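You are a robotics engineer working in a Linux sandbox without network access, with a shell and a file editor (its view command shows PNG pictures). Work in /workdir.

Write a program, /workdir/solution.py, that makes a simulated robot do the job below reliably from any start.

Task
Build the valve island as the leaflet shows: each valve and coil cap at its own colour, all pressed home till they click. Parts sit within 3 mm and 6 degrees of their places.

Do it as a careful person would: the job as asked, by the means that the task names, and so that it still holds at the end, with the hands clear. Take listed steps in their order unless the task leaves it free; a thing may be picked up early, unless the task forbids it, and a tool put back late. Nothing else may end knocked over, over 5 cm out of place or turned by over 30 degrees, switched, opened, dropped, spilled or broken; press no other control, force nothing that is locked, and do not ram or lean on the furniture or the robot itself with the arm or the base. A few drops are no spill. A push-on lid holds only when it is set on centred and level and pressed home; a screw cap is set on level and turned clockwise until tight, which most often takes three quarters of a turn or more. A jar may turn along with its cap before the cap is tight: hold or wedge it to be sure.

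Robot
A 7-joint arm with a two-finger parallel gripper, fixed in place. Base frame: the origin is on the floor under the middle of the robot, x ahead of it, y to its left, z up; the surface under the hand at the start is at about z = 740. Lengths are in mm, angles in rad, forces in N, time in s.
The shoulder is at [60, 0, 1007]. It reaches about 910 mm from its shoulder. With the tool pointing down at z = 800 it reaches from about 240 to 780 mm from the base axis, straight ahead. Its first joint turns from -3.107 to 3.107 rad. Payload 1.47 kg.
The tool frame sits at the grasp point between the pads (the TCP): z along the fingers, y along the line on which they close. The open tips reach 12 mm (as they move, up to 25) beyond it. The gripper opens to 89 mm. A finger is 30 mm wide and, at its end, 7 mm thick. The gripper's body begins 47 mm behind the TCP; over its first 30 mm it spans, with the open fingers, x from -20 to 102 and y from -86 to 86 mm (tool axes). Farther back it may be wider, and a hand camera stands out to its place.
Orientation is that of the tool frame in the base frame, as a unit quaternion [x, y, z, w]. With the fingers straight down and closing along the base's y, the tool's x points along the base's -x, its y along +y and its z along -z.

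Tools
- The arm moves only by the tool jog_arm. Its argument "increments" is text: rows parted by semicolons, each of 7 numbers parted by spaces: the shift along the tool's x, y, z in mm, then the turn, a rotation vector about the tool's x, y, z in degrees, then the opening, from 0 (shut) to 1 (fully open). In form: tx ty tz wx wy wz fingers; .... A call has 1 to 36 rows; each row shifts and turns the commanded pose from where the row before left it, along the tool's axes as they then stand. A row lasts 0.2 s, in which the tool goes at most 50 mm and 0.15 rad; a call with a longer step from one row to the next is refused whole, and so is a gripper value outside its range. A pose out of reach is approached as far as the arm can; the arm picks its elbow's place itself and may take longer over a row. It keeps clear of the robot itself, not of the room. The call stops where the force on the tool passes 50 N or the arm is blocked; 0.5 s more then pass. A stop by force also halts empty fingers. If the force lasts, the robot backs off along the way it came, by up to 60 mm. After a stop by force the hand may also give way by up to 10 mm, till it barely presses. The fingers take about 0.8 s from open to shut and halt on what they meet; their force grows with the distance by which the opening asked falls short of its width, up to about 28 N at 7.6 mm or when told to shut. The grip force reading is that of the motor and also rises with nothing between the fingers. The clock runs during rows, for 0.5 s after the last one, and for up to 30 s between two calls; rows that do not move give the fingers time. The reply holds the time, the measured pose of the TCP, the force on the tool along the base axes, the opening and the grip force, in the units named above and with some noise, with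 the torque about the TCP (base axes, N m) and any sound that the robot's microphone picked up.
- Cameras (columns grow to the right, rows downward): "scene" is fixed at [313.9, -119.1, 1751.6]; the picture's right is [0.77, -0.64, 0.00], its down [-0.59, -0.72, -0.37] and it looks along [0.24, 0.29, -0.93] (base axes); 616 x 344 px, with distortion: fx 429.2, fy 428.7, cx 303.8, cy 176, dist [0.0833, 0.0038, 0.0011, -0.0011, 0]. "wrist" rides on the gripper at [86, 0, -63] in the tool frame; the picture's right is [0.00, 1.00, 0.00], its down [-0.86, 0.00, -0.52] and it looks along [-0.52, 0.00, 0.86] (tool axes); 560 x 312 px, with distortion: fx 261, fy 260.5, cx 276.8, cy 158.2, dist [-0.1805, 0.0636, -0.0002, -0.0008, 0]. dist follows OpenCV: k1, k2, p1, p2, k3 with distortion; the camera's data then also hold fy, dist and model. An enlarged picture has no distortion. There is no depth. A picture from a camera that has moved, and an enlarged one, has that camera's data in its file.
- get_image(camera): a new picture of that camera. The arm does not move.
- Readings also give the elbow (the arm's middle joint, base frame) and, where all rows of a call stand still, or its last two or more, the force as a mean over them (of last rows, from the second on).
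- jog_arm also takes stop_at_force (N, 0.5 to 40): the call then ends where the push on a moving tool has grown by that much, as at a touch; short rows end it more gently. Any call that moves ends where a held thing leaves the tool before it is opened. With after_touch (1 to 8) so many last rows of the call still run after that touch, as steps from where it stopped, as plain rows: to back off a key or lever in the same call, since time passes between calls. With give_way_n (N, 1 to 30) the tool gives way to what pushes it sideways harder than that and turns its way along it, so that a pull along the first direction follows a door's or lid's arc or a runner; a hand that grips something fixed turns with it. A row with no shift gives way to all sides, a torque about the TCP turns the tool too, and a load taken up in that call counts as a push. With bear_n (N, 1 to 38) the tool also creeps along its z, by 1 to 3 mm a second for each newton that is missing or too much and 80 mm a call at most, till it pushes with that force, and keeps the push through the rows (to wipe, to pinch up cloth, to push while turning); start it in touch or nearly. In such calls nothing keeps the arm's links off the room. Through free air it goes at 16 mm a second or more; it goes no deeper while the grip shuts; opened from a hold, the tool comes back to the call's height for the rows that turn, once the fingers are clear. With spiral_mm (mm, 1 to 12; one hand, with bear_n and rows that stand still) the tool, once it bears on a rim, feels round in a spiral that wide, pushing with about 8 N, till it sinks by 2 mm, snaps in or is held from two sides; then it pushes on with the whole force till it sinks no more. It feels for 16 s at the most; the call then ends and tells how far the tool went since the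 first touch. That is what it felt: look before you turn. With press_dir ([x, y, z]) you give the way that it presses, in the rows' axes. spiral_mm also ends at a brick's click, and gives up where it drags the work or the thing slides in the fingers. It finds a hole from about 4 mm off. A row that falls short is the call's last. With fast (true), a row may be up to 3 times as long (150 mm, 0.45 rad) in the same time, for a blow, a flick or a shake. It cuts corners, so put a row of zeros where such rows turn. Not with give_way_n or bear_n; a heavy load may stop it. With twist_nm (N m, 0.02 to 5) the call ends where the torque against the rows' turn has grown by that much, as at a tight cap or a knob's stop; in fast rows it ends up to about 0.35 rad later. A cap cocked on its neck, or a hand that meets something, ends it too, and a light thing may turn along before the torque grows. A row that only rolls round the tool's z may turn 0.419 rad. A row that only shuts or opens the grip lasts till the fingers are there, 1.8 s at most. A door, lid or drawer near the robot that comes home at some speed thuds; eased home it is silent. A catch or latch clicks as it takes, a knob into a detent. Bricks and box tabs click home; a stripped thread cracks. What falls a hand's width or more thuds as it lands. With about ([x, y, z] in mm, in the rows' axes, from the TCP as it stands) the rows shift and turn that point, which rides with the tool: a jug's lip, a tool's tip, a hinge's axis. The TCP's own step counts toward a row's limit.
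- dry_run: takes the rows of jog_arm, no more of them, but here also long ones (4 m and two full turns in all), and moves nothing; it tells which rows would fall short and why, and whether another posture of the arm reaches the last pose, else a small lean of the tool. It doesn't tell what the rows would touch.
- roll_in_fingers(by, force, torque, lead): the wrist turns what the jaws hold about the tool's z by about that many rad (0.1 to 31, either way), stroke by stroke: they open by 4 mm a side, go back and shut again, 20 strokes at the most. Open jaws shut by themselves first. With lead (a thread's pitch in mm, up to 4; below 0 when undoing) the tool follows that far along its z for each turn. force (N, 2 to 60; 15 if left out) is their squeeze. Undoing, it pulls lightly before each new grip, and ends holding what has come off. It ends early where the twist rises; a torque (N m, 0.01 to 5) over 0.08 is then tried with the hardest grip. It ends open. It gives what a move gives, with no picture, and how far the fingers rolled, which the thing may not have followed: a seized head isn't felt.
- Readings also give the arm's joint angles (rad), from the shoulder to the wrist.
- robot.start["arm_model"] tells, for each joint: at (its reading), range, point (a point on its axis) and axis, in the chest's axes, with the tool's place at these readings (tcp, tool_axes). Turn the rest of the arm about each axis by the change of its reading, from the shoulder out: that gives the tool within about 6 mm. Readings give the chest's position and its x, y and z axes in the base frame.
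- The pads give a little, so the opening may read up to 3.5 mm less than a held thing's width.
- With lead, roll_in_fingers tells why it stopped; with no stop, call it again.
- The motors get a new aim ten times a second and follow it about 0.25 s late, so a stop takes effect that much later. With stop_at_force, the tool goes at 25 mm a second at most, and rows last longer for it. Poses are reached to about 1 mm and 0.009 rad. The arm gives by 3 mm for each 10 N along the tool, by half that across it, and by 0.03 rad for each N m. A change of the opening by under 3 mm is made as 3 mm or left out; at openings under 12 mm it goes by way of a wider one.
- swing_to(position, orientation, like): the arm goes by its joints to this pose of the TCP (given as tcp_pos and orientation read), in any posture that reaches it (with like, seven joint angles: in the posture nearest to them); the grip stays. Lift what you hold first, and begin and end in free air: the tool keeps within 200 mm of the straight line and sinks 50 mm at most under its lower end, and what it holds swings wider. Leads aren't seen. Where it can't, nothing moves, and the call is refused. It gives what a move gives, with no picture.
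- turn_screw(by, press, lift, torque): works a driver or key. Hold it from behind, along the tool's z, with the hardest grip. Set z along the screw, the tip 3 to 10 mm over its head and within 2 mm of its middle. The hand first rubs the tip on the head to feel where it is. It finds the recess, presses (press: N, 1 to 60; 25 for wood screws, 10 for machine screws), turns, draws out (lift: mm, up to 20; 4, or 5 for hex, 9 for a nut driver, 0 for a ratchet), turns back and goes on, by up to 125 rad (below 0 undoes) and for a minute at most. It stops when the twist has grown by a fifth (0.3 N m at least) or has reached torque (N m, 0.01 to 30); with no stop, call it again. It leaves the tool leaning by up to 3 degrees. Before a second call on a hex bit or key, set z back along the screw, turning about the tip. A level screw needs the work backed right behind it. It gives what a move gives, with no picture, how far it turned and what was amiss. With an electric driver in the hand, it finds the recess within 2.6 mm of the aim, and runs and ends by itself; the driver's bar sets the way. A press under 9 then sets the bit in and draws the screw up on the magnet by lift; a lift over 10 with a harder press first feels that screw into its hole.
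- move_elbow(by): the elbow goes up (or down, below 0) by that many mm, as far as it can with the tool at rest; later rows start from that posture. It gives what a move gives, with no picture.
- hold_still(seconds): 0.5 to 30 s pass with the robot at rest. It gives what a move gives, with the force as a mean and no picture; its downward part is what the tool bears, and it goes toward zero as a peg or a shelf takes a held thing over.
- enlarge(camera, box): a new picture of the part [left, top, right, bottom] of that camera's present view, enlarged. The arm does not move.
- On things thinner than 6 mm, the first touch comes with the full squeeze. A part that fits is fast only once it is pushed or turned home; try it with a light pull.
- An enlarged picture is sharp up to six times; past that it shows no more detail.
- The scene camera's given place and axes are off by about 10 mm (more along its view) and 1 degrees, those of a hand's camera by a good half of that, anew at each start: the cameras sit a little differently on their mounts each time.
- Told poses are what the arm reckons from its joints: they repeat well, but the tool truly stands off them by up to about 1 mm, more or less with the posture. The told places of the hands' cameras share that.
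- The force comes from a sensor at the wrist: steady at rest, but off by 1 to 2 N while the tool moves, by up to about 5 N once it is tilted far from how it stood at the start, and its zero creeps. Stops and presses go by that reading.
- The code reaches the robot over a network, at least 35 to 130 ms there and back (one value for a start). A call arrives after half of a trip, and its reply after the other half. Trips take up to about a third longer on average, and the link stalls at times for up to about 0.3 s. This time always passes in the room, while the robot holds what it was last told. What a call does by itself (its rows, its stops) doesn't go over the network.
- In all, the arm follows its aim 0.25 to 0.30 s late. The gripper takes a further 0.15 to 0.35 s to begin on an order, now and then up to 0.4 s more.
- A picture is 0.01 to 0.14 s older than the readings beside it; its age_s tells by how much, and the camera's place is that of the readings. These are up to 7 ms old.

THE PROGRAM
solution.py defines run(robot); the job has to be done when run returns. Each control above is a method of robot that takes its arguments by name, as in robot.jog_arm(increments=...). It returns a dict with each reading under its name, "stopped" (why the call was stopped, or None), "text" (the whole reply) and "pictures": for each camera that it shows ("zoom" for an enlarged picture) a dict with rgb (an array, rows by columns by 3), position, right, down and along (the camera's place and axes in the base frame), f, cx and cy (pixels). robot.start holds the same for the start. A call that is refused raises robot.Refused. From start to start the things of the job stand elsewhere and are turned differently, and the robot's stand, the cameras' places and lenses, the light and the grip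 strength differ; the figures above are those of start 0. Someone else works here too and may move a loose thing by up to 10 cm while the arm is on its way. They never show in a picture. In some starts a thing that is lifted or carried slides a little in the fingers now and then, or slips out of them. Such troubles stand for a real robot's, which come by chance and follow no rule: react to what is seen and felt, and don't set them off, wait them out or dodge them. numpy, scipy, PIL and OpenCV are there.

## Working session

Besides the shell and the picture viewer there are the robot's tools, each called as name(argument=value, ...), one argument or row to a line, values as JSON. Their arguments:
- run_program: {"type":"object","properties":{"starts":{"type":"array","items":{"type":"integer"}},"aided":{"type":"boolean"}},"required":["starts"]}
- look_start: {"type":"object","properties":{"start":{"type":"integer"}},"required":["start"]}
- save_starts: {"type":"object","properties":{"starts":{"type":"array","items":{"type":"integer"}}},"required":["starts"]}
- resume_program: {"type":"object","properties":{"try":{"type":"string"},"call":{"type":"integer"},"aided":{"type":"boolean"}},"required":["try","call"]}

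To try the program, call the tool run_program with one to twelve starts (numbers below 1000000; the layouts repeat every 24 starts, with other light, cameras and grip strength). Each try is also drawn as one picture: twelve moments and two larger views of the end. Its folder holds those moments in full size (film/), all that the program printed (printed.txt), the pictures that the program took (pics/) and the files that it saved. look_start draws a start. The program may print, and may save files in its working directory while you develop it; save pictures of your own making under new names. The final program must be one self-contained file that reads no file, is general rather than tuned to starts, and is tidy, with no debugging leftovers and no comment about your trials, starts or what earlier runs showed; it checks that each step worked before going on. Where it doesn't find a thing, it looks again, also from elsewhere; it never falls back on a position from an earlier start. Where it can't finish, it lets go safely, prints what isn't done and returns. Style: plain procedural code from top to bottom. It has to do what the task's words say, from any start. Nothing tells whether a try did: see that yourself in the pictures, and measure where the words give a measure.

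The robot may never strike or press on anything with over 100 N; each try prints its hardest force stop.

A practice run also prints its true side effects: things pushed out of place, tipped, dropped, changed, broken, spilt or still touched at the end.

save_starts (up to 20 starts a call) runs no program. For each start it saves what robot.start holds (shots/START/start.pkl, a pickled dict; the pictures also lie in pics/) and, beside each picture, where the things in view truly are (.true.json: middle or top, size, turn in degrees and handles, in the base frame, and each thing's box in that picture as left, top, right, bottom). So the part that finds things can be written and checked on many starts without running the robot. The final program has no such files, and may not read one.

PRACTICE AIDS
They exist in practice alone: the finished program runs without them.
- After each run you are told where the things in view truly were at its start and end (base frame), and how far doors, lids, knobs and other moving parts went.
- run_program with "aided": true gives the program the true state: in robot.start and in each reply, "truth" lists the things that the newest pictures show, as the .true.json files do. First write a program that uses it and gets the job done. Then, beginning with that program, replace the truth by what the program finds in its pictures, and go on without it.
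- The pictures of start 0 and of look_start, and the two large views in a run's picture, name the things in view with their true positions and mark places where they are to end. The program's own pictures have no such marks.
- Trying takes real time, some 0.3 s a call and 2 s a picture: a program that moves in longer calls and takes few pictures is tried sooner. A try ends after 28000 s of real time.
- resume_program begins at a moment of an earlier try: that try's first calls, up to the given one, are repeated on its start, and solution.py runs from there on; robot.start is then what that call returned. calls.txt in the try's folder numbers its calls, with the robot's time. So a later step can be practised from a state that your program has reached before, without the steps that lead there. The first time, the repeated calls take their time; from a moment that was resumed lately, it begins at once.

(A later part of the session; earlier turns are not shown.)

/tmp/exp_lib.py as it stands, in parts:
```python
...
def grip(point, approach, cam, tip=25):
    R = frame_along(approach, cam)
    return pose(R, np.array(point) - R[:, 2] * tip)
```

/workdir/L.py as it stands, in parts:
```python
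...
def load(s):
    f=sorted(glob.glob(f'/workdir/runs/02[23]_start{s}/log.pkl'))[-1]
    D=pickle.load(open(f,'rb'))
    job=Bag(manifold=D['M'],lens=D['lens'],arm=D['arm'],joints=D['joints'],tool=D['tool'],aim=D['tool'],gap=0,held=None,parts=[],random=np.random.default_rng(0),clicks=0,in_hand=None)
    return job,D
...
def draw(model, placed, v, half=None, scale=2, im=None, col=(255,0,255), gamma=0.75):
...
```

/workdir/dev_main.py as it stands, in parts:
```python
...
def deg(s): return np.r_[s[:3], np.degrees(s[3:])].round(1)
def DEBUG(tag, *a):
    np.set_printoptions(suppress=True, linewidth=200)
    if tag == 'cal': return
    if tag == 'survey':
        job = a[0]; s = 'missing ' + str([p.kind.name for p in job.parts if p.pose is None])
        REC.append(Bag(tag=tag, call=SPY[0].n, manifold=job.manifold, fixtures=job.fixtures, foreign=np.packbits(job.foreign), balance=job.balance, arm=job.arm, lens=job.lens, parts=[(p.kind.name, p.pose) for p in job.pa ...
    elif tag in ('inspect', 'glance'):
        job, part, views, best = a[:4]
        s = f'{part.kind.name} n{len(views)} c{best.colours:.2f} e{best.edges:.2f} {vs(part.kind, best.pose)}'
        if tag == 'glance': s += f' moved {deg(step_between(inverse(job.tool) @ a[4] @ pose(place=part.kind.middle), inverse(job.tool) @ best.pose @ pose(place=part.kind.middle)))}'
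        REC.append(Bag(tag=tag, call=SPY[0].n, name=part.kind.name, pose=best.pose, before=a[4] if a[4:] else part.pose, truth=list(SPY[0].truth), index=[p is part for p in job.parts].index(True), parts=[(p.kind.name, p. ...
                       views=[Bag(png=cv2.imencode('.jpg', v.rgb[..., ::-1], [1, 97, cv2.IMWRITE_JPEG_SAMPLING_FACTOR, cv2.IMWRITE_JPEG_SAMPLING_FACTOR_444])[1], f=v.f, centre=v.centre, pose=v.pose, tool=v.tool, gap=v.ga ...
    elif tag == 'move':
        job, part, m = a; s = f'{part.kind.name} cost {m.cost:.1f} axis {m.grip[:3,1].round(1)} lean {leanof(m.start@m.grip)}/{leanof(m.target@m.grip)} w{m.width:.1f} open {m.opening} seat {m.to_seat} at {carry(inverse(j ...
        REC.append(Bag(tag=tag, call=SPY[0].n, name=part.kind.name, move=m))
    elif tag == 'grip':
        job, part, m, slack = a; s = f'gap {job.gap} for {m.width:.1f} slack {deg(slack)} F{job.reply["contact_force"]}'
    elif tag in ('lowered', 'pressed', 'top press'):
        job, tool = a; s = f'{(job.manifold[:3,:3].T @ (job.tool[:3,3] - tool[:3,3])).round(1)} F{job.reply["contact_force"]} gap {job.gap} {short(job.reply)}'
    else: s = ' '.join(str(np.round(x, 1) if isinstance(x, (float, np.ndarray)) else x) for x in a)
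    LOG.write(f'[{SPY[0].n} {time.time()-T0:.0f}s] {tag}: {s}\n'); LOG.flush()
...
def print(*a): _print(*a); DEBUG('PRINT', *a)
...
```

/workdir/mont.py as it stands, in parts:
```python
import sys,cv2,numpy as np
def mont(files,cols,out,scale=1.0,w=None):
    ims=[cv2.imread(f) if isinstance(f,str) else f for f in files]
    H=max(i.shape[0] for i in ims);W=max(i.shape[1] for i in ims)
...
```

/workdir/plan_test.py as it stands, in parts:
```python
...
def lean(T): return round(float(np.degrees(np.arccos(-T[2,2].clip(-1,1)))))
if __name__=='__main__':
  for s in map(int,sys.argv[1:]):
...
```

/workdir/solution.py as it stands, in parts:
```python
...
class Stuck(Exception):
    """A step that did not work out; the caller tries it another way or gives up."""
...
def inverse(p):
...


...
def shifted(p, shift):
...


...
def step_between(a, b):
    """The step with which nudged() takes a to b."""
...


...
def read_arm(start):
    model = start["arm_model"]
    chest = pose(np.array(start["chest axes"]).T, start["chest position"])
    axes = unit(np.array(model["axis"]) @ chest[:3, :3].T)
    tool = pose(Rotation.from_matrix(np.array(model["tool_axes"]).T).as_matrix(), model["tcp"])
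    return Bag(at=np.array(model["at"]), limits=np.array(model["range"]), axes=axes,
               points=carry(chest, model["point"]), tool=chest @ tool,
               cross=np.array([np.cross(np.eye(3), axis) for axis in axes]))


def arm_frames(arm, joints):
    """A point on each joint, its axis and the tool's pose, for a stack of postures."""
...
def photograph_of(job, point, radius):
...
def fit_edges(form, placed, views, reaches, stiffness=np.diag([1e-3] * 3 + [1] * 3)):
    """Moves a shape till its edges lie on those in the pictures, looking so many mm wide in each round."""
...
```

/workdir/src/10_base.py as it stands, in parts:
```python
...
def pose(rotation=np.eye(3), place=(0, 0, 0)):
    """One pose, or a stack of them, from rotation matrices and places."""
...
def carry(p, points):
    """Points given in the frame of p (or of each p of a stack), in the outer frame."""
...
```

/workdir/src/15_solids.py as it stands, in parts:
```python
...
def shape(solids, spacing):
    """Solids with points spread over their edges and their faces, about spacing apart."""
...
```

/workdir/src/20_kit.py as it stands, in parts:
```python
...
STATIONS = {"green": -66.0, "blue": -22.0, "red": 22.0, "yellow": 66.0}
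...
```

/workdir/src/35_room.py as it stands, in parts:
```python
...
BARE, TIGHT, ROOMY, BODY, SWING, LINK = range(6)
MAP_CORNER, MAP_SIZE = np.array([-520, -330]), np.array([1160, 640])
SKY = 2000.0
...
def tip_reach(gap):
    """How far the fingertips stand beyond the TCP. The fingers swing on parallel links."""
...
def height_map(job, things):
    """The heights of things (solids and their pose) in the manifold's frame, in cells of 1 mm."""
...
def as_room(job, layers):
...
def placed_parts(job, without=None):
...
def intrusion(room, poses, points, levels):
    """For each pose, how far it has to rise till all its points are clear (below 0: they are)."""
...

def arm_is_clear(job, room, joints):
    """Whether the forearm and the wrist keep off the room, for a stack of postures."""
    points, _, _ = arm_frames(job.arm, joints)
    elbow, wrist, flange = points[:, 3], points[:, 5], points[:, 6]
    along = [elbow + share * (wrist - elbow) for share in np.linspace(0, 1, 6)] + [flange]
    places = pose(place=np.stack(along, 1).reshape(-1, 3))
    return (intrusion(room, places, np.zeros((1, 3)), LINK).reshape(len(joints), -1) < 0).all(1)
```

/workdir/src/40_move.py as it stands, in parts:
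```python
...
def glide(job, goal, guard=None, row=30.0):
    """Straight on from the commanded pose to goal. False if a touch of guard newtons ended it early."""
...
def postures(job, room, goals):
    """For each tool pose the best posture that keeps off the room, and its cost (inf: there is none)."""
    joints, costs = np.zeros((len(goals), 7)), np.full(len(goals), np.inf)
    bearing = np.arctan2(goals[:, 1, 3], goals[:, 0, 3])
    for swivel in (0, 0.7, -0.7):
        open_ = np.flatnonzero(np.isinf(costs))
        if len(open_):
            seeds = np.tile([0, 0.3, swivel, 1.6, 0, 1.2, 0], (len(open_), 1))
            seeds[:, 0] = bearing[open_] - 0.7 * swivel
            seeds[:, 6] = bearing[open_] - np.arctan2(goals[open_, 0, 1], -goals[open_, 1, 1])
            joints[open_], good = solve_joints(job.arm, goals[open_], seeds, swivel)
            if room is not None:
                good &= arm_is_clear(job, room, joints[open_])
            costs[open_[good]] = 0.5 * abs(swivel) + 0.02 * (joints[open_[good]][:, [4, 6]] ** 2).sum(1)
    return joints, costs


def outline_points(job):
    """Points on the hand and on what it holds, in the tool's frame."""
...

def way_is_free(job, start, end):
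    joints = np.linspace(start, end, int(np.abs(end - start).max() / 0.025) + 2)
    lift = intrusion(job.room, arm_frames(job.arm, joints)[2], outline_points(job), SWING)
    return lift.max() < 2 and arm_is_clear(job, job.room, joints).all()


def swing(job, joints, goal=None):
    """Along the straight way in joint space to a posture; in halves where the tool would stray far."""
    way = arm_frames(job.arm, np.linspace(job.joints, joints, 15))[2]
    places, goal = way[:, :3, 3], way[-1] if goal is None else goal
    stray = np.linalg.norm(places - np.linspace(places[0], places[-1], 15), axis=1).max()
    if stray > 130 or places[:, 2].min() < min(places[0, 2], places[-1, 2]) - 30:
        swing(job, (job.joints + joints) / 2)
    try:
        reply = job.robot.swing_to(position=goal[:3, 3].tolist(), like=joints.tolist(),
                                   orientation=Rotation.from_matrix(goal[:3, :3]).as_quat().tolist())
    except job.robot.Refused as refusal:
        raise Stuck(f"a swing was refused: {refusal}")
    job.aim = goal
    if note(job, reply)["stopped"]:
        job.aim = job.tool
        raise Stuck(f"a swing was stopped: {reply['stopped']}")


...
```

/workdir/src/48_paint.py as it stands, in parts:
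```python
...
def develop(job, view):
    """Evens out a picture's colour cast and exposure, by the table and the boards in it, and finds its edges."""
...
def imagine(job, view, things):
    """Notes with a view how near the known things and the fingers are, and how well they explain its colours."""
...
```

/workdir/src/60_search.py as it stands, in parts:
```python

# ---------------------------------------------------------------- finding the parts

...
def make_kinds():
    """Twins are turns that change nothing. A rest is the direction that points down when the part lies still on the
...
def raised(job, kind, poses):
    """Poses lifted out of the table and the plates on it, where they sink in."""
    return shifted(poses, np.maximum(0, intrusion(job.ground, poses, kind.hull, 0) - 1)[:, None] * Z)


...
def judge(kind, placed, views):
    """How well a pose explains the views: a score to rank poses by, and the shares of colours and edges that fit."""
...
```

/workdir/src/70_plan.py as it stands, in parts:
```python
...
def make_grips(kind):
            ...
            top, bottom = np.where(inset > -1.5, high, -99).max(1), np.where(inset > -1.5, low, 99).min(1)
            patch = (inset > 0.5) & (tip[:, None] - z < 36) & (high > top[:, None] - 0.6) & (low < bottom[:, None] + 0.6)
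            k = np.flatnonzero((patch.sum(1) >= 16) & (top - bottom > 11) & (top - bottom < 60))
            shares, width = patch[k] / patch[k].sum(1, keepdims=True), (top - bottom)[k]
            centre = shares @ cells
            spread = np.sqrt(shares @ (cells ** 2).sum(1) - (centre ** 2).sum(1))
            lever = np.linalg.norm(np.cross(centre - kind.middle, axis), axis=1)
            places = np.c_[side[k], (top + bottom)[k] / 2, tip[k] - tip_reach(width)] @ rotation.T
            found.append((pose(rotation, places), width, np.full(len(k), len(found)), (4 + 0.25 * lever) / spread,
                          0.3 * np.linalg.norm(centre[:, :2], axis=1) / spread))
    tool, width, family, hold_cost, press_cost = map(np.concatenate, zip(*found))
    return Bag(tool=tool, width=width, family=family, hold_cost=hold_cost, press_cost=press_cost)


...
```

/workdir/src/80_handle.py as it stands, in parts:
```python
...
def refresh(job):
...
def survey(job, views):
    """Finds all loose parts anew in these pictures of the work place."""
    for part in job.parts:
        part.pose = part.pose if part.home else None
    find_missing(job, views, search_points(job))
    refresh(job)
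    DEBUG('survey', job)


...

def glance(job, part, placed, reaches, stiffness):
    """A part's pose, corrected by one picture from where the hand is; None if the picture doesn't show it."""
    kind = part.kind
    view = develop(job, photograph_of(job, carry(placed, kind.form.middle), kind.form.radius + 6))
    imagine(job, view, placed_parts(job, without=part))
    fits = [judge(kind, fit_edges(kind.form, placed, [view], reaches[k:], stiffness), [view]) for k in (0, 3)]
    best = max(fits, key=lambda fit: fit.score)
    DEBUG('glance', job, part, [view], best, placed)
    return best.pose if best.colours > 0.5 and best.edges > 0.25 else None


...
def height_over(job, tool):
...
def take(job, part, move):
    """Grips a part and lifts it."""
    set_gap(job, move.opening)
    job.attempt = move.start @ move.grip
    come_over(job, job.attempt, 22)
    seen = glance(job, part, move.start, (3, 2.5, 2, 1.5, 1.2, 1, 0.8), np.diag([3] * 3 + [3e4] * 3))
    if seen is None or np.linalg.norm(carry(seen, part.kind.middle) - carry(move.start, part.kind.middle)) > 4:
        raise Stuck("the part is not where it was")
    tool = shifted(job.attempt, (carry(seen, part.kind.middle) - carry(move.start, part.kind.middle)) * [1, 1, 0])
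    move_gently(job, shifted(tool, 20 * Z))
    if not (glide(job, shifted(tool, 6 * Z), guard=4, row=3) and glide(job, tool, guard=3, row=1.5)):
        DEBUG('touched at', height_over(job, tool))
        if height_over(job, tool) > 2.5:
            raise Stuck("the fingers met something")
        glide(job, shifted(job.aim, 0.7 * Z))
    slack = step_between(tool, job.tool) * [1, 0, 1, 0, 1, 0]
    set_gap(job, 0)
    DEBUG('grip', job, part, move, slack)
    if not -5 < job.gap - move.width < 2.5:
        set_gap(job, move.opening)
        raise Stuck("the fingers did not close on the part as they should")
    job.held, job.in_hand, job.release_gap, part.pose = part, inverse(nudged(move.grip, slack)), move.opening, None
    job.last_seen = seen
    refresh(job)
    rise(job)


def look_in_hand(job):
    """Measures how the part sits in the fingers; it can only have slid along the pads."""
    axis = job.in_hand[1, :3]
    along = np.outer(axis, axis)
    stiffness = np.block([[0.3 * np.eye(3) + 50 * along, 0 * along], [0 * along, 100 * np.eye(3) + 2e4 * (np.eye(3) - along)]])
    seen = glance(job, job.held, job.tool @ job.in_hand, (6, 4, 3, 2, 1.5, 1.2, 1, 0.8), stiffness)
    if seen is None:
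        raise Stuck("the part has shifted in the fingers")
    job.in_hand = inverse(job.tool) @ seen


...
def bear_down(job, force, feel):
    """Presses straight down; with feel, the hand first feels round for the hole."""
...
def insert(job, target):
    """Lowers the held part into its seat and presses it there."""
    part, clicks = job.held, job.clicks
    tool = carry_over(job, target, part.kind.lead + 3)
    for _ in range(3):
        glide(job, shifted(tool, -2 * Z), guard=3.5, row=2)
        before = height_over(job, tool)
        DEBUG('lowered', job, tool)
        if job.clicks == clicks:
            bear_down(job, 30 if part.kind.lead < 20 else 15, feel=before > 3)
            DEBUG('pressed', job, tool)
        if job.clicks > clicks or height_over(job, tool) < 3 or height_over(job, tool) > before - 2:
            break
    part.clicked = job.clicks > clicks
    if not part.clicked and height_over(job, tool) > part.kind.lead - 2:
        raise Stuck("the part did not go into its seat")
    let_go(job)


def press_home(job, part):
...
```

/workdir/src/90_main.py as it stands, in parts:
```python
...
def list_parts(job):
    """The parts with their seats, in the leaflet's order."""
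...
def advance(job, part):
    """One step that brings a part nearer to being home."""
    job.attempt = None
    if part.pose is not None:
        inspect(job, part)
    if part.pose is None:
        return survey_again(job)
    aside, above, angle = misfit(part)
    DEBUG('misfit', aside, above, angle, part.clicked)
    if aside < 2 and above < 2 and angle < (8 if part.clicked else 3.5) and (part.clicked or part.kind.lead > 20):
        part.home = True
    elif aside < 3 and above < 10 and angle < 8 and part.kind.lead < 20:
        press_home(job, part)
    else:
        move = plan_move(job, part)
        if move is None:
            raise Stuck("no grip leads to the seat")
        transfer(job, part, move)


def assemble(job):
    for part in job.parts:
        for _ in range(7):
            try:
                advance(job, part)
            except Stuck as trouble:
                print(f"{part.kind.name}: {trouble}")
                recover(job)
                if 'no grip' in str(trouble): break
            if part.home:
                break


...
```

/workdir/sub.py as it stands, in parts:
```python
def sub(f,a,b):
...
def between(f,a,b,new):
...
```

```bash
cd /workdir && grep -v "cannot get a good" runs/024_start0/log.txt | cut -c1-230 | tail -n +71 | head -40; sed -n '78,84p;144,149p;168,172p' runs/024_start0/calls.txt | cut -c1-260
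cat > R.py <<'E'
from L import *
import os
_K=[]
def kinds():
    if not _K: _K.append(make_kinds())
    return _K[0]
def rundir(r): return sorted(glob.glob(f'/workdir/runs/{int(r):03d}_start*'))[0] if '_' not in str(r) else f'/workdir/runs/{r}'
def rec(r):
    Rr=pickle.load(open(rundir(r)+'/rec.pkl','rb'))
    for e in Rr:
        for v in getattr(e,'views',[]): v.rgb=np.ascontiguousarray(cv2.imdecode(v.png,1)[...,::-1])
    return Rr
def jobof(Rr,e=None):
    S=[x for x in Rr if x.tag=='survey'][0]
    job=Bag(manifold=S.manifold,fixtures=S.fixtures,foreign=np.unpackbits(S.foreign)[:np.prod(MAP_SIZE)].reshape(MAP_SIZE).astype(bool),balance=S.balance,arm=S.arm,lens=S.lens,random=np.random.default_rng(0),failures=[],held=None,gap=60)
    h=height_map(job,job.fixtures); job.ground=as_room(job,[ndimage.grey_opening(h,25)]); job.standing=np.where(ndimage.maximum_filter(job.foreign,5),np.float32(SKY),h)
    job.parts=list_parts(job) if 0 else [Bag(kind=kinds()[n],pose=p,home=False,seat=job.manifold@pose(place=q)) for (n,p),q in zip((e or S).parts,SEATS)]
    return job
SEATS=[(x,0,0) for x in STATIONS.values()]+[(x,10,28) for x in STATIONS.values()]+[(x,10,54) for x in STATIONS.values()]+[(108,17,0),(108,-17,0),(-112,0,0)]
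def ready(job,e):
    part=job.parts[e.index]
    for v in e.views: imagine(job,develop(job,v),placed_parts(job,without=part))
    return part
def show(Rr,calls,out='v/a.png',cols=4,scale=1.0,lines=True):
    ims=[]
    for e in Rr:
        if e.call in calls and hasattr(e,'views'):
            job=jobof(Rr,e); part=ready(job,e)
            for v in e.views:
                im=draw(part.kind.form,e.pose,v,scale=1.4) if lines else cv2.resize((255*(v.rgb[:,:,::-1]/255.)**.75).astype(np.uint8),None,fx=1.4,fy=1.4)
                w=im.shape[1]; h=im.shape[0]; im=np.ascontiguousarray(im[:,(w-int(h*1.15))//2:(w+int(h*1.15))//2]); cv2.putText(im,f'{e.call} {e.tag}',(4,16),0,.55,(255,255,255)); ims.append(im)
    mont(ims,cols,out,scale)
if __name__=='__main__':
    show(rec(sys.argv[1]),[int(c) for c in sys.argv[2:] if c!='n'],lines='n' not in sys.argv)
E
python3 R.py 24 104 142 165 241 264 275
```

```text
[504 838s] survey: missing []
[510 853s] inspect: blue valve n3 c0.72 e0.21 err[ 1.1 -9.4 -7.2] tilt 80/2 yaw -62/-90
[551 892s] survey: missing []
[557 908s] inspect: red valve n3 c0.97 e0.62 err[ 1.   0.1 -0.4] tilt 0/0 yaw -90/-90
[557 908s] misfit: 301.0 -12.6 0.4 False
[557 909s] move: red valve cost 0.7 axis [0. 1. 0.] lean 0/0 w53.7 open 62.0 seat True at [-278.   22.  -13.]
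[561 915s] glance: red valve n1 c0.98 e0.57 err[ 0.5 -0.1 -0.5] tilt 0/0 yaw -90/-90 moved [ 0.2 -0.6 -0.  -0.1  0.2 -0. ]
[565 920s] grip: gap 54.1 for 53.7 slack [-0.1  0.   0.1  0.   0.1  0. ] F[0.1, -0.4, 0.0]
[570 934s] glance: red valve n1 c0.93 e0.58 err[ 0.7 -2.7 -1.5] tilt 1/0 yaw -90/-90 moved [ 1.3  0.  -1.4 -0.   1.2  0.2]
[572 937s]   reply: jog_arm [-0.2, -1.8, 0.5] stopped in row 5: the force on the tool changed by as much as was asked; the commanded pose now lies on the row's line, as far along as the tool got
[572 937s] lowered: [0.9 0.  7.4] F[-0.2, -1.8, 0.5] gap 54.1 stopped in row 5: the force on the tool changed by as much as was asked; the commanded pose now lies on the row's line, as far along as the tool got
[573 948s]   reply: jog_arm [-0.8, -0.8, -0.2] the tool went since the first touch: [-0.3, -1.5, -11.8] ; heard: snap ; stopped in row 3: it sank and bears again, or is held from two sides; the commanded pose is now the measured o
[573 948s] pressed: [ 2.3  0.2 -5.3] F[-0.8, -0.8, -0.2] gap 54.1 the tool went since the first touch: [-0.3, -1.5, -11.8] ; heard: snap ; stopped in row 3: it sank and bears again, or is held from two sides; the commanded pose is
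[581 963s] inspect: red valve n3 c0.69 e0.33 err[  1.  -12.4 -12.7] tilt 85/0 yaw 90/-90
[581 963s] misfit: 0.6 -1.1 179.8 True
[581 963s] move: red valve cost 2.4 axis [ 0. -1. -0.] lean 40/45 w53.7 open 62.0 seat True at [ 8.  0. 12.]
[585 970s] glance: red valve n1 c0.59 e0.27 err[  1.  -12.3 -12.6] tilt 85/0 yaw 90/-90 moved [ 0.1  0.  -0.1  0.1  0.  -0. ]
[589 975s] grip: gap 54.1 for 53.7 slack [-0.9  0.   0.9 -0.  -0.2  0. ] F[-5.9, 0.2, 3.2]
[590 978s]   reply: jog_arm [-6.0, 0.1, 7.1] heard: pop ; stopped in row 1: the force on the tool changed by as much as was asked; the commanded pose now lies on the row's line, as far along as the tool got
[590 978s] PRINT: red valve: the hand met something on its way
[595 996s]   reply: jog_arm [-0.2, -0.4, 0.0] stopped in row 22: the force on the tool changed by as much as was asked; the commanded pose now lies on the row's line, as far along as the tool got
[603 1007s] inspect: red valve n3 c0.97 e0.48 err[ 0.3 -0.6  0.1] tilt 90/90 yaw 135/38
[603 1007s] misfit: 263.8 -34.1 97.9 True
[603 1007s] move: red valve cost 3.2 axis [0. 1. 0.] lean 30/60 w53.7 open 62.0 seat True at [-114. -229.  -20.]
[607 1012s] glance: red valve n1 c0.98 e0.67 err[ 0.3 -0.7 -0.5] tilt 90/90 yaw 136/38 moved [-0.5  0.1 -0.   0.1  0.   0.5]
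[611 1017s] grip: gap 54.1 for 53.7 slack [-0.1  0.   0.3 -0.   0.1 -0. ] F[0.9, -0.4, -1.1]
[616 1032s] glance: red valve n1 c0.91 e0.58 err[ 1.   0.1 -2.2] tilt 1/0 yaw -90/-89 moved [-0.4  0.3 -1.2 -0.6 -0.4  0.2]
[618 1035s]   reply: jog_arm [-2.2, 2.1, -0.8] stopped in row 5: the force on the tool changed by as much as was asked; the commanded pose now lies on the row's line, as far along as the tool got
[618 1035s] lowered: [ 0.2 -0.2  6.2] F[-2.2, 2.1, -0.8] gap 54.1 stopped in row 5: the force on the tool changed by as much as was asked; the commanded pose now lies on the row's line, as far along as the tool got
[619 1045s]   reply: jog_arm [-2.5, 2.2, 0.5] the tool went since the first touch: [0.1, -1.8, -8.8] ; heard: snap ; stopped in row 3: it sank and bears again, or is held from two sides; the commanded pose is now the measured one
[619 1045s] pressed: [ 2.   0.5 -4. ] F[-2.5, 2.2, 0.5] gap 54.1 the tool went since the first touch: [0.1, -1.8, -8.8] ; heard: snap ; stopped in row 3: it sank and bears again, or is held from two sides; the commanded pose is no
[621 1106s] PRINT: not done: ['green valve', 'blue valve', 'red valve', 'yellow valve', 'coil', 'coil', 'coil', 'coil', 'green cap', 'blue cap', 'red cap', 'yellow cap', 'silencer', 'silencer', 'elbow']
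78 96.6 s jog_arm
79 98.4 s jog_arm
80 103.1 s jog_arm
81 107.3 s swing_to
82 108.3 s swing_to
83 111.0 s jog_arm
84 116.3 s jog_arm
144 229.6 s jog_arm
145 231.1 s jog_arm
146 233.1 s jog_arm
147 234.5 s jog_arm
148 238.2 s jog_arm
149 242.4 s swing_to
168 279.6 s jog_arm
169 281.4 s jog_arm
170 286.3 s jog_arm
171 290.5 s swing_to
172 291.9 s swing_to
```

View /workdir/v/a.png

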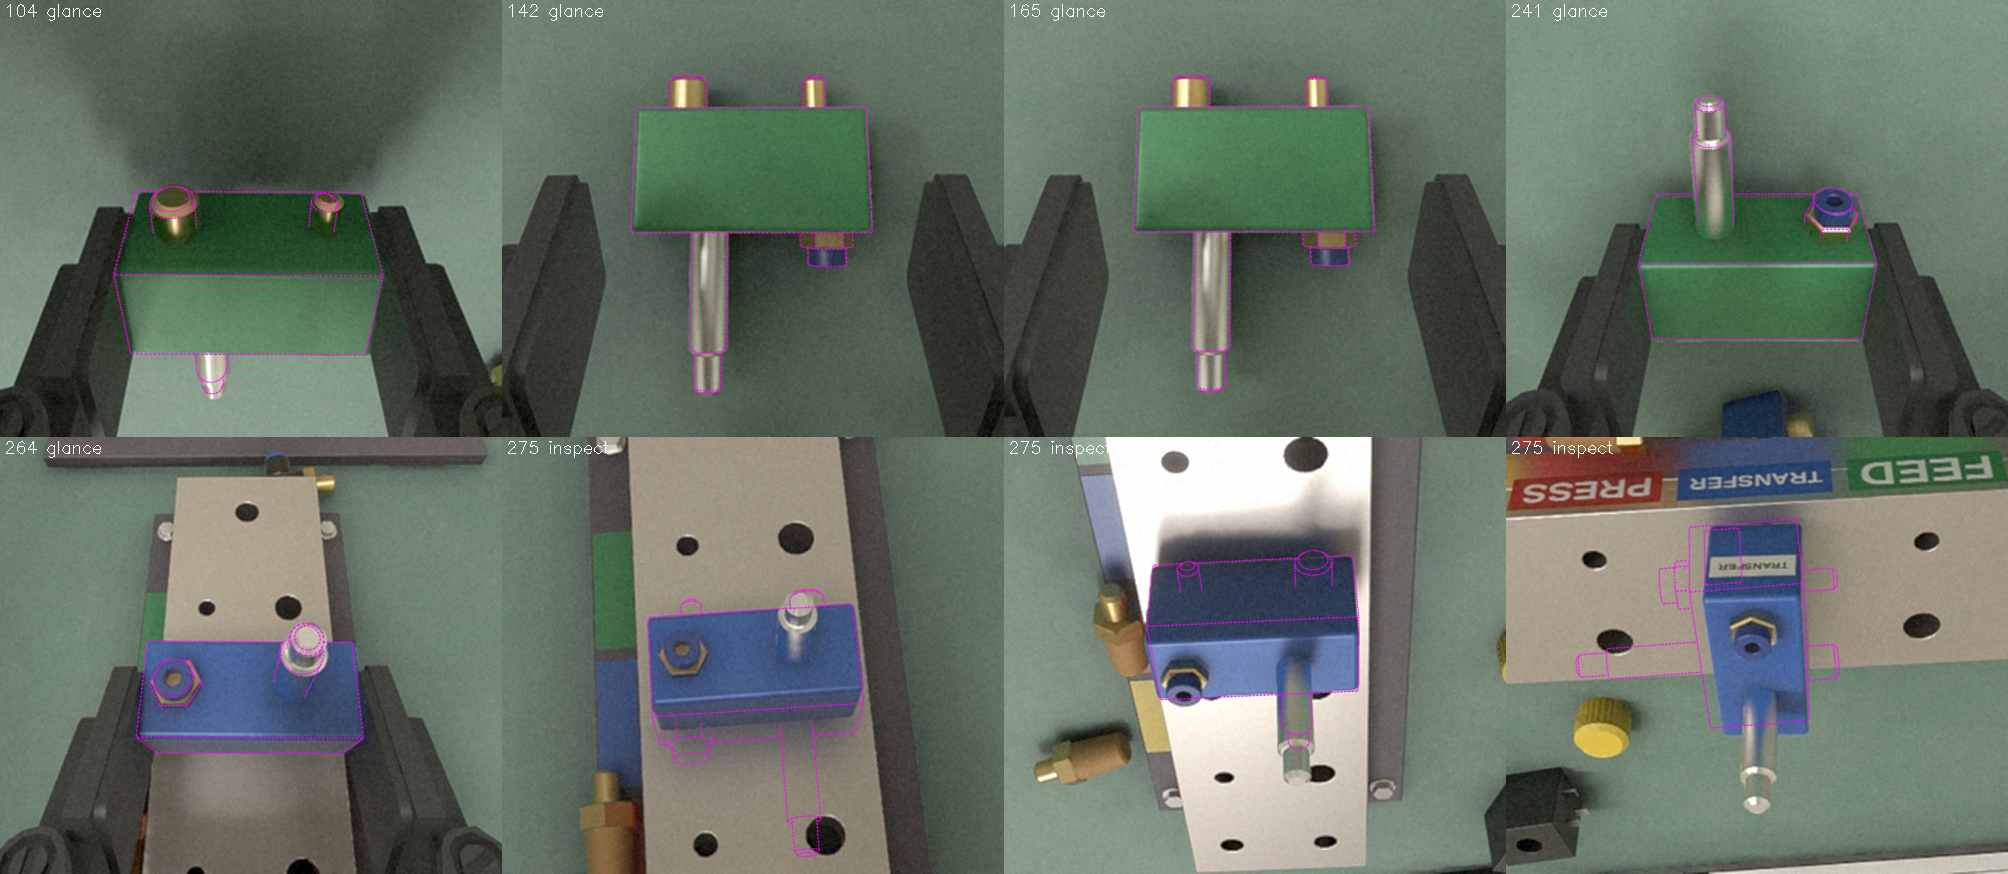

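```bash
cd /workdir && cat > t4.py <<'E'
from R import *
np.set_printoptions(suppress=True,precision=2,linewidth=200)
Rr=rec(24); ims=[]
for e in Rr:
    if e.tag=='glance' and e.call in (561,570,616,264):
        job=jobof(Rr,e); part=ready(job,e); v=e.views[0]; k=part.kind
        t=[t for t in e.truth if t['name']==e.name][0]
        print(e.call,t['centre'],t['yaw'],t['tilt'],t['foot_top_z'],'prior',carry(e.before,k.form.middle),'fit',carry(e.pose,k.form.middle),'tool',v.tool[:3,3],'cam',v.pose[:3,3])
        im=draw(k.form,e.before,v,scale=2,col=(0,255,255)); ims.append(draw(k.form,e.pose,v,scale=2,im=im)[:,200:920])
mont(ims,2,'v/a.png')
E
python3 t4.py; ls runs/024_start0/pics | tail -30 | head -8; python3 -c "
import json,glob
for f in sorted(glob.glob('/workdir/runs/024_start0/pics/*.json'))[-12:]:
    j=json.load(open(f)); print(f[-22:], {k:j[k] for k in j if k in ('age_s','time_s','position')})"
```

```text
264 [578.0, 153.0, 824.0] -91.0 0 [787.0, 860.0] prior [577.95 152.9  823.1 ] fit [578.25 153.05 821.28] tool [577.9 132.4 821.6] cam [577.84 125.06 935.04]
561 [599.0, 409.0, 787.0] -90.0 0 [751.0, 823.0] prior [600.03 409.08 786.56] fit [599.49 408.86 786.53] tool [600.1 408.9 812.1] cam [599.74 503.49 875.06]
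570 [577.0, 110.0, 824.0] -90.0 0 [788.0, 860.0] prior [577.7  108.89 823.86] fit [577.71 107.3  822.5 ] tool [577.7 108.8 827.6] cam [577.42 203.59 890.46]
616 [577.0, 110.0, 824.0] -89.0 0 [788.0, 860.0] prior [577.61 109.62 822.98] fit [578.02 110.08 821.76] tool [577.6  90.1 821.2] cam [577.31  83.09 934.91]
598_zoom.json
598_zoom.png
600_zoom.json
600_zoom.png
602_zoom.json
602_zoom.png
605_zoom.json
605_zoom.png
rt0/pics/605_zoom.json {'position': [530.3, 476.9, 1048.5], 'age_s': 0.038}
rt0/pics/609_zoom.json {'position': [599.9, 495.0, 876.7], 'age_s': 0.05}
rt0/pics/618_zoom.json {'position': [577.6, 195.1, 892.1], 'age_s': 0.034}
rt0/pics/626_zoom.json {'position': [600.0, 191.4, 1055.7], 'age_s': 0.041}
rt0/pics/628_zoom.json {'position': [625.0, -93.7, 978.5], 'age_s': 0.023}
rt0/pics/630_zoom.json {'position': [384.6, 157.2, 985.1], 'age_s': 0.031}
rt0/pics/634_zoom.json {'position': [578.1, 120.5, 929.5], 'age_s': 0.031}
rt0/pics/649_zoom.json {'position': [403.2, 317.5, 1042.9], 'age_s': 0.026}
rt0/pics/651_zoom.json {'position': [324.3, 50.1, 971.2], 'age_s': 0.035}
rt0/pics/653_zoom.json {'position': [181.6, 367.4, 965.8], 'age_s': 0.048}
rt0/pics/657_zoom.json {'position': [438.1, 342.9, 805.9], 'age_s': 0.028}
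rt0/pics/666_zoom.json {'position': [577.5, 77.4, 928.4], 'age_s': 0.051}
```

View /workdir/v/a.png

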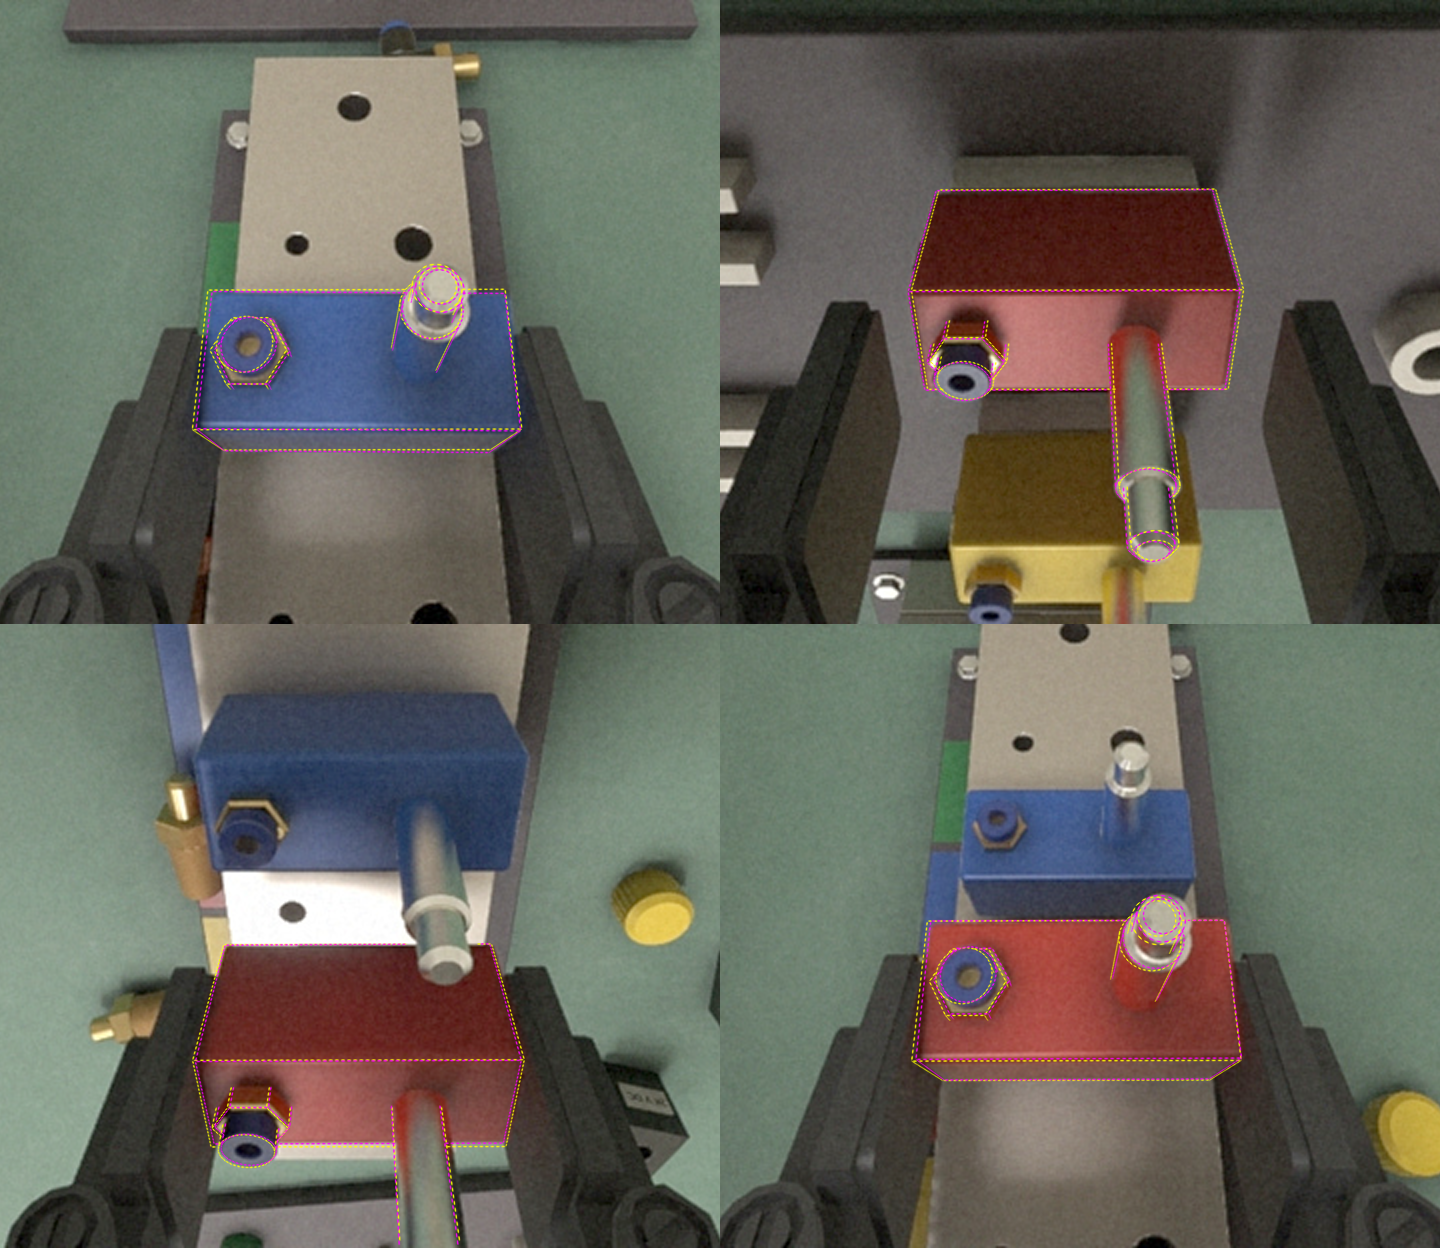

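```bash
cd /workdir && cat > t5.py <<'E'
from R import *
np.set_printoptions(suppress=True,precision=2,linewidth=200)
Rr=rec(24); job=jobof(Rr); refresh(job)
for e in Rr:
    if e.tag=='move':
        m=e.move; k=kinds()[e.name]; g=k.grips; i=np.abs(g.tool-m.grip).sum((1,2)).argmin()
        corners=carry(m.grip,[[-15,0,tip_reach(54)],[15,0,tip_reach(54)]])
        j,c=postures(job,job.room,np.array([m.start@m.grip,m.target@m.grip]))
        print(e.call,'hold',g.hold_cost[i].round(2),g.press_cost[i].round(2),'tip corners',corners[:,[0,2]].ravel(),'dir',m.grip[[0,2],2],'\n    ',j[0],j[1],c)
E
python3 t5.py; python3 mont.py v/a.png 4 0.7 runs/024_start0/film/*.png; ls runs/024_start0/film
```

```text
70 hold 1.5 0.54 tip corners [ 0.83 18.11 26.81  3.11] dir [-0.5  -0.87] 
     [ 0.55  0.68  0.    1.9   1.38  1.05 -2.5 ] [0.17 0.46 0.   1.99 0.79 0.77 1.14] [0.16 0.04]
92 hold 0.52 0.1 tip corners [-5.64 29.05 -5.64 -0.95] dir [-1.  0.] 
     [0.38 0.04 0.   2.69 0.03 0.4  0.32] [ 0.36  0.1   0.    2.61 -0.    0.43 -1.21] [0.   0.03]
114 hold 0.83 0.21 tip corners [ 5.91  5.41 -9.09 31.4 ] dir [-0.87 -0.5 ] 
     [ 0.14  0.12 -0.    2.6   1.04  0.61  0.78] [-0.01  0.62  0.    1.92  1.25  1.15 -2.47] [0.03 0.15]
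137 hold 2.34 0.8 tip corners [-6.58 35.14 14.63 13.92] dir [-0.71 -0.71] 
     [-0.35  0.86  0.7   1.7  -0.22  1.54 -2.65] [0.08 0.5  0.   1.97 1.06 0.94 0.88] [0.49 0.04]
160 hold 2.34 0.8 tip corners [-6.58 35.14 14.63 13.92] dir [-0.71 -0.71] 
     [-0.32  0.86  0.7   1.69 -0.21  1.53 -2.62] [0.08 0.5  0.   1.97 1.06 0.94 0.88] [0.49 0.04]
229 hold 0.63 0.19 tip corners [ 1.08 -0.95  1.08 29.05] dir [ 1. -0.] 
     [ 0.18  0.26  0.    2.36  0.    0.52 -1.2 ] [ 0.36  0.08  0.    2.61 -0.    0.45  1.93] [0.03 0.07]
251 hold 0.73 0.21 tip corners [ 8.2   1.46 -6.8  27.44] dir [-0.87 -0.5 ] 
     [0.62 0.59 0.   1.8  0.11 1.26 0.14] [-0.11  0.64  0.    1.9   1.18  1.2  -2.49] [0.   0.15]
557 hold 0.61 0.0 tip corners [ 15.     8.85 -15.     8.85] dir [ 0. -1.] 
     [ 0.65  0.92  0.    1.18 -0.    1.03 -0.92] [ 0.21  0.42  0.    1.99 -0.    0.73 -1.36] [0.02 0.04]
581 hold 0.79 0.17 tip corners [-9.81 25.46 11.41  4.24] dir [-0.71 -0.71] 
     [-0.06  0.49  0.    1.97  0.9   0.95 -2.26] [-0.1   0.52  0.    1.95  0.96  1.03  0.8 ] [0.12 0.03]
603 hold 0.73 0.21 tip corners [ 8.2   1.46 -6.8  27.44] dir [-0.87 -0.5 ] 
     [ 0.74  0.49  0.    1.97 -0.06  1.21 -0.04] [-0.2   0.65  0.    1.87  1.1   1.26 -2.5 ] [0.   0.15]
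00_0s.png
01_27s.png
02_76s.png
03_103s.png
04_133s.png
05_191s.png
06_242s.png
07_350s.png
08_436s.png
09_551s.png
10_757s.png
11_810s.png
```

```bash
cd /workdir && python3 - <<'E'
from sub import *
between('35_room.py','def arm_is_clear',None,'''def arm_intrusion(job, room, joints):
    """How far the forearm and the wrist come too near to the room, for a stack of postures."""
    points, _, _ = arm_frames(job.arm, joints)
    elbow, wrist, flange = points[:, 3], points[:, 5], points[:, 6]
    along = [elbow + share * (wrist - elbow) for share in np.linspace(0, 1, 6)] + [flange]
    places = pose(place=np.stack(along, 1).reshape(-1, 3))
    return intrusion(room, places, np.zeros((1, 3)), LINK).reshape(len(joints), -1).max(1)
''')
sub('40_move.py','good &= arm_is_clear(job, room, joints[open_])','good &= arm_intrusion(job, room, joints[open_]) < 0')
between('40_move.py','def way_is_free','    try:\n','''def way_is_free(job, start, end):
    """Whether a swing keeps off the room; if it begins too near, it must lead away."""
    joints = np.linspace(start, end, int(np.abs(end - start).max() / 0.025) + 2)
    hand = intrusion(job.room, arm_frames(job.arm, joints)[2], outline_points(job), SWING)
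    lifts = np.array([hand, arm_intrusion(job, job.room, joints)])
    return (lifts < np.maximum(np.minimum.accumulate(lifts, axis=1), 0) + 3).all() and lifts[:, -1].max() < 3


def swing(job, joints, goal=None):
    """Along the straight way in joint space to a posture; in halves where the way is long or strays far."""
    way = arm_frames(job.arm, np.linspace(job.joints, joints, 15))[2]
    places, goal = way[:, :3, 3], way[-1] if goal is None else goal
    stray = np.linalg.norm(places - np.linspace(places[0], places[-1], 15), axis=1).max()
    sag = min(places[0, 2], places[-1, 2]) - places[:, 2].min()
    if stray > 130 or sag > 30 or np.abs(joints - job.joints).max() > 2.8:
        swing(job, (job.joints + joints) / 2)
''')
sub('40_move.py','''        raise Stuck(f"a swing was refused''','''        DEBUG('refused', job.joints, joints)
        raise Stuck(f"a swing was refused''')
sub('60_search.py','''    return shifted(poses, np.maximum(0, intrusion(job.ground, poses, kind.hull, 0) - 1)[:, None] * Z)''',
'''    without_pegs = np.maximum(kind.hull, [-np.inf, -np.inf, 0])
    return shifted(poses, np.maximum(0, intrusion(job.ground, poses, without_pegs, 0) - 1)[:, None] * Z)''')
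between('80_handle.py','def glance','# ------','''def glance(job, part, placed, loose):
    """A part's pose as one picture from the hand's place shows it, or None if it doesn't show it there.

    One picture tells little of depth, so the pose stays close to the given one unless the part has clearly moved.
    Then it is fitted with the stiffness given as loose.
    """
    kind = part.kind
    view = develop(job, photograph_of(job, carry(placed, kind.form.middle), kind.form.radius + 6))
    imagine(job, view, placed_parts(job, without=part))
    near = judge(kind, fit_edges(kind.form, placed, [view], (1.5, 1.2, 1, 0.8), np.diag([8] * 3 + [2e4] * 3)), [view])
    far = judge(kind, fit_edges(kind.form, placed, [view], (7, 5, 4, 3, 2, 1.5, 1.2, 1, 0.8), loose), [view])
    best = far if far.edges > near.edges + 0.06 and far.score > near.score else near
    DEBUG('glance', job, part, [view], best, placed, near, far)
    return best.pose if best.colours > 0.5 and best.edges > 0.25 else None


''')
sub('80_handle.py','glance(job, part, move.start, (3, 2.5, 2, 1.5, 1.2, 1, 0.8), np.diag([3] * 3 + [3e4] * 3))','glance(job, part, move.start, np.diag([1] * 3 + [1e3] * 3))')
sub('80_handle.py','job.tool @ job.in_hand, (6, 4, 3, 2, 1.5, 1.2, 1, 0.8), stiffness)','job.tool @ job.in_hand, stiffness)')
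between('80_handle.py','    for _ in range(3):\n        glide(job, shifted(tool, -2','    part.clicked = job','''    for _ in range(3):
        glide(job, shifted(tool, -2 * Z), guard=3.5, row=2)
        before = height_over(job, tool)
        DEBUG('lowered', job, tool)
        if job.clicks > clicks or before < 3:
            break
        bear_down(job, 16, feel=True)
        DEBUG('pressed', job, tool)
        if part.kind.lead < 20 or height_over(job, tool) > before - 2:
            break
    for force in (24, 32) if part.kind.lead < 20 else (12,):
        if job.clicks == clicks and height_over(job, tool) < part.kind.lead - 2:
            bear_down(job, force, feel=False)
            DEBUG('pressed', job, tool)
''')
sub('70_plan.py','(4 + 0.25 * lever) / spread,','4 / spread + kind.form.radius ** 2 / 7000 * (lever / spread) ** 2,')
sub('90_main.py','''    job.attempt = None
    if part.pose''','''    job.attempt = None
    DEBUG('state', job)
    if part.pose''')
sub('90_main.py','''    for part in job.parts:
        for _ in range(7):
''','''    for part in job.parts:
        for _ in range(0 if part.home else 7):
''')
sub('90_main.py',"if 'no grip' in str(trouble): break","if 'no grip' in str(trouble) or 'good look' in str(trouble): break")
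s=open('dev_main.py').read()
s=s.replace('''    if tag == 'survey':''','''    if tag == 'state':
        job = a[0]; st = {k: v for k, v in vars(job).items() if k not in ('robot', 'parts', 'room', 'cal', 'reply', 'standing', 'ground', 'foreign', 'fixtures')}
        REC.append(Bag(tag=tag, call=SPY[0].n, job=copy.deepcopy(st), parts=[{k: v for k, v in vars(p).items() if k not in ('kind', 'fit')} for p in job.parts])); return
    if tag == 'survey':''')
s=s.replace('''f' moved {deg(step_between(inverse(job.tool) @ a[4] @ pose(place=part.kind.middle), inverse(job.tool) @ best.pose @ pose(place=part.kind.middle)))}\'''','''f' near {a[5].edges:.2f} far {a[6].edges:.2f} moved {deg(step_between(job.tool, best.pose @ inverse(a[4]) @ job.tool))}' + (' FAR' if best is a[6] else '')''')
s=s.replace('''        if _run: _run(robot)
''','''        if 'arm_model' not in robot.start:
            job = restore(robot); globals().get('experiment', assemble)(job)
        elif _run: _run(robot)
''')
s=s.replace('''_run = globals''','''def restore(robot):
    old = pickle.load(open(f'/workdir/runs/{RESUME[0]}/rec.pkl', 'rb'))
    S = [e for e in old if e.tag == 'survey'][0]; st = [e for e in old if e.tag == 'state' and e.call == RESUME[1]][0]; REC.append(S)
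    job = Bag(robot=robot, **st.job); robot.n = RESUME[1]; job.fixtures = S.fixtures
    job.foreign = np.unpackbits(S.foreign)[:np.prod(MAP_SIZE)].reshape(MAP_SIZE).astype(bool)
    h = height_map(job, job.fixtures); job.ground = as_room(job, [ndimage.grey_opening(h, 25)]); job.standing = np.where(ndimage.maximum_filter(job.foreign, 5), np.float32(SKY), h)
    job.parts = list_parts(job)
    for p, q in zip(job.parts, st.parts): vars(p).update(q)
    refresh(job)
    return job
_run = globals''')
open('dev_main.py','w').write(s)
E
cat > build.sh <<'E'
#!/bin/bash
# build.sh [try call [experiment file]]
cd /workdir; cat src/[0-9]*.py dev_main.py $3 > solution.py; [ -n "$1" ] && echo "RESUME = ('$1', $2)" >> solution.py; python3 -c "import ast;ast.parse(open('solution.py').read())"; wc -l solution.py
E
./build.sh
```

```text
1673 solution.py
```

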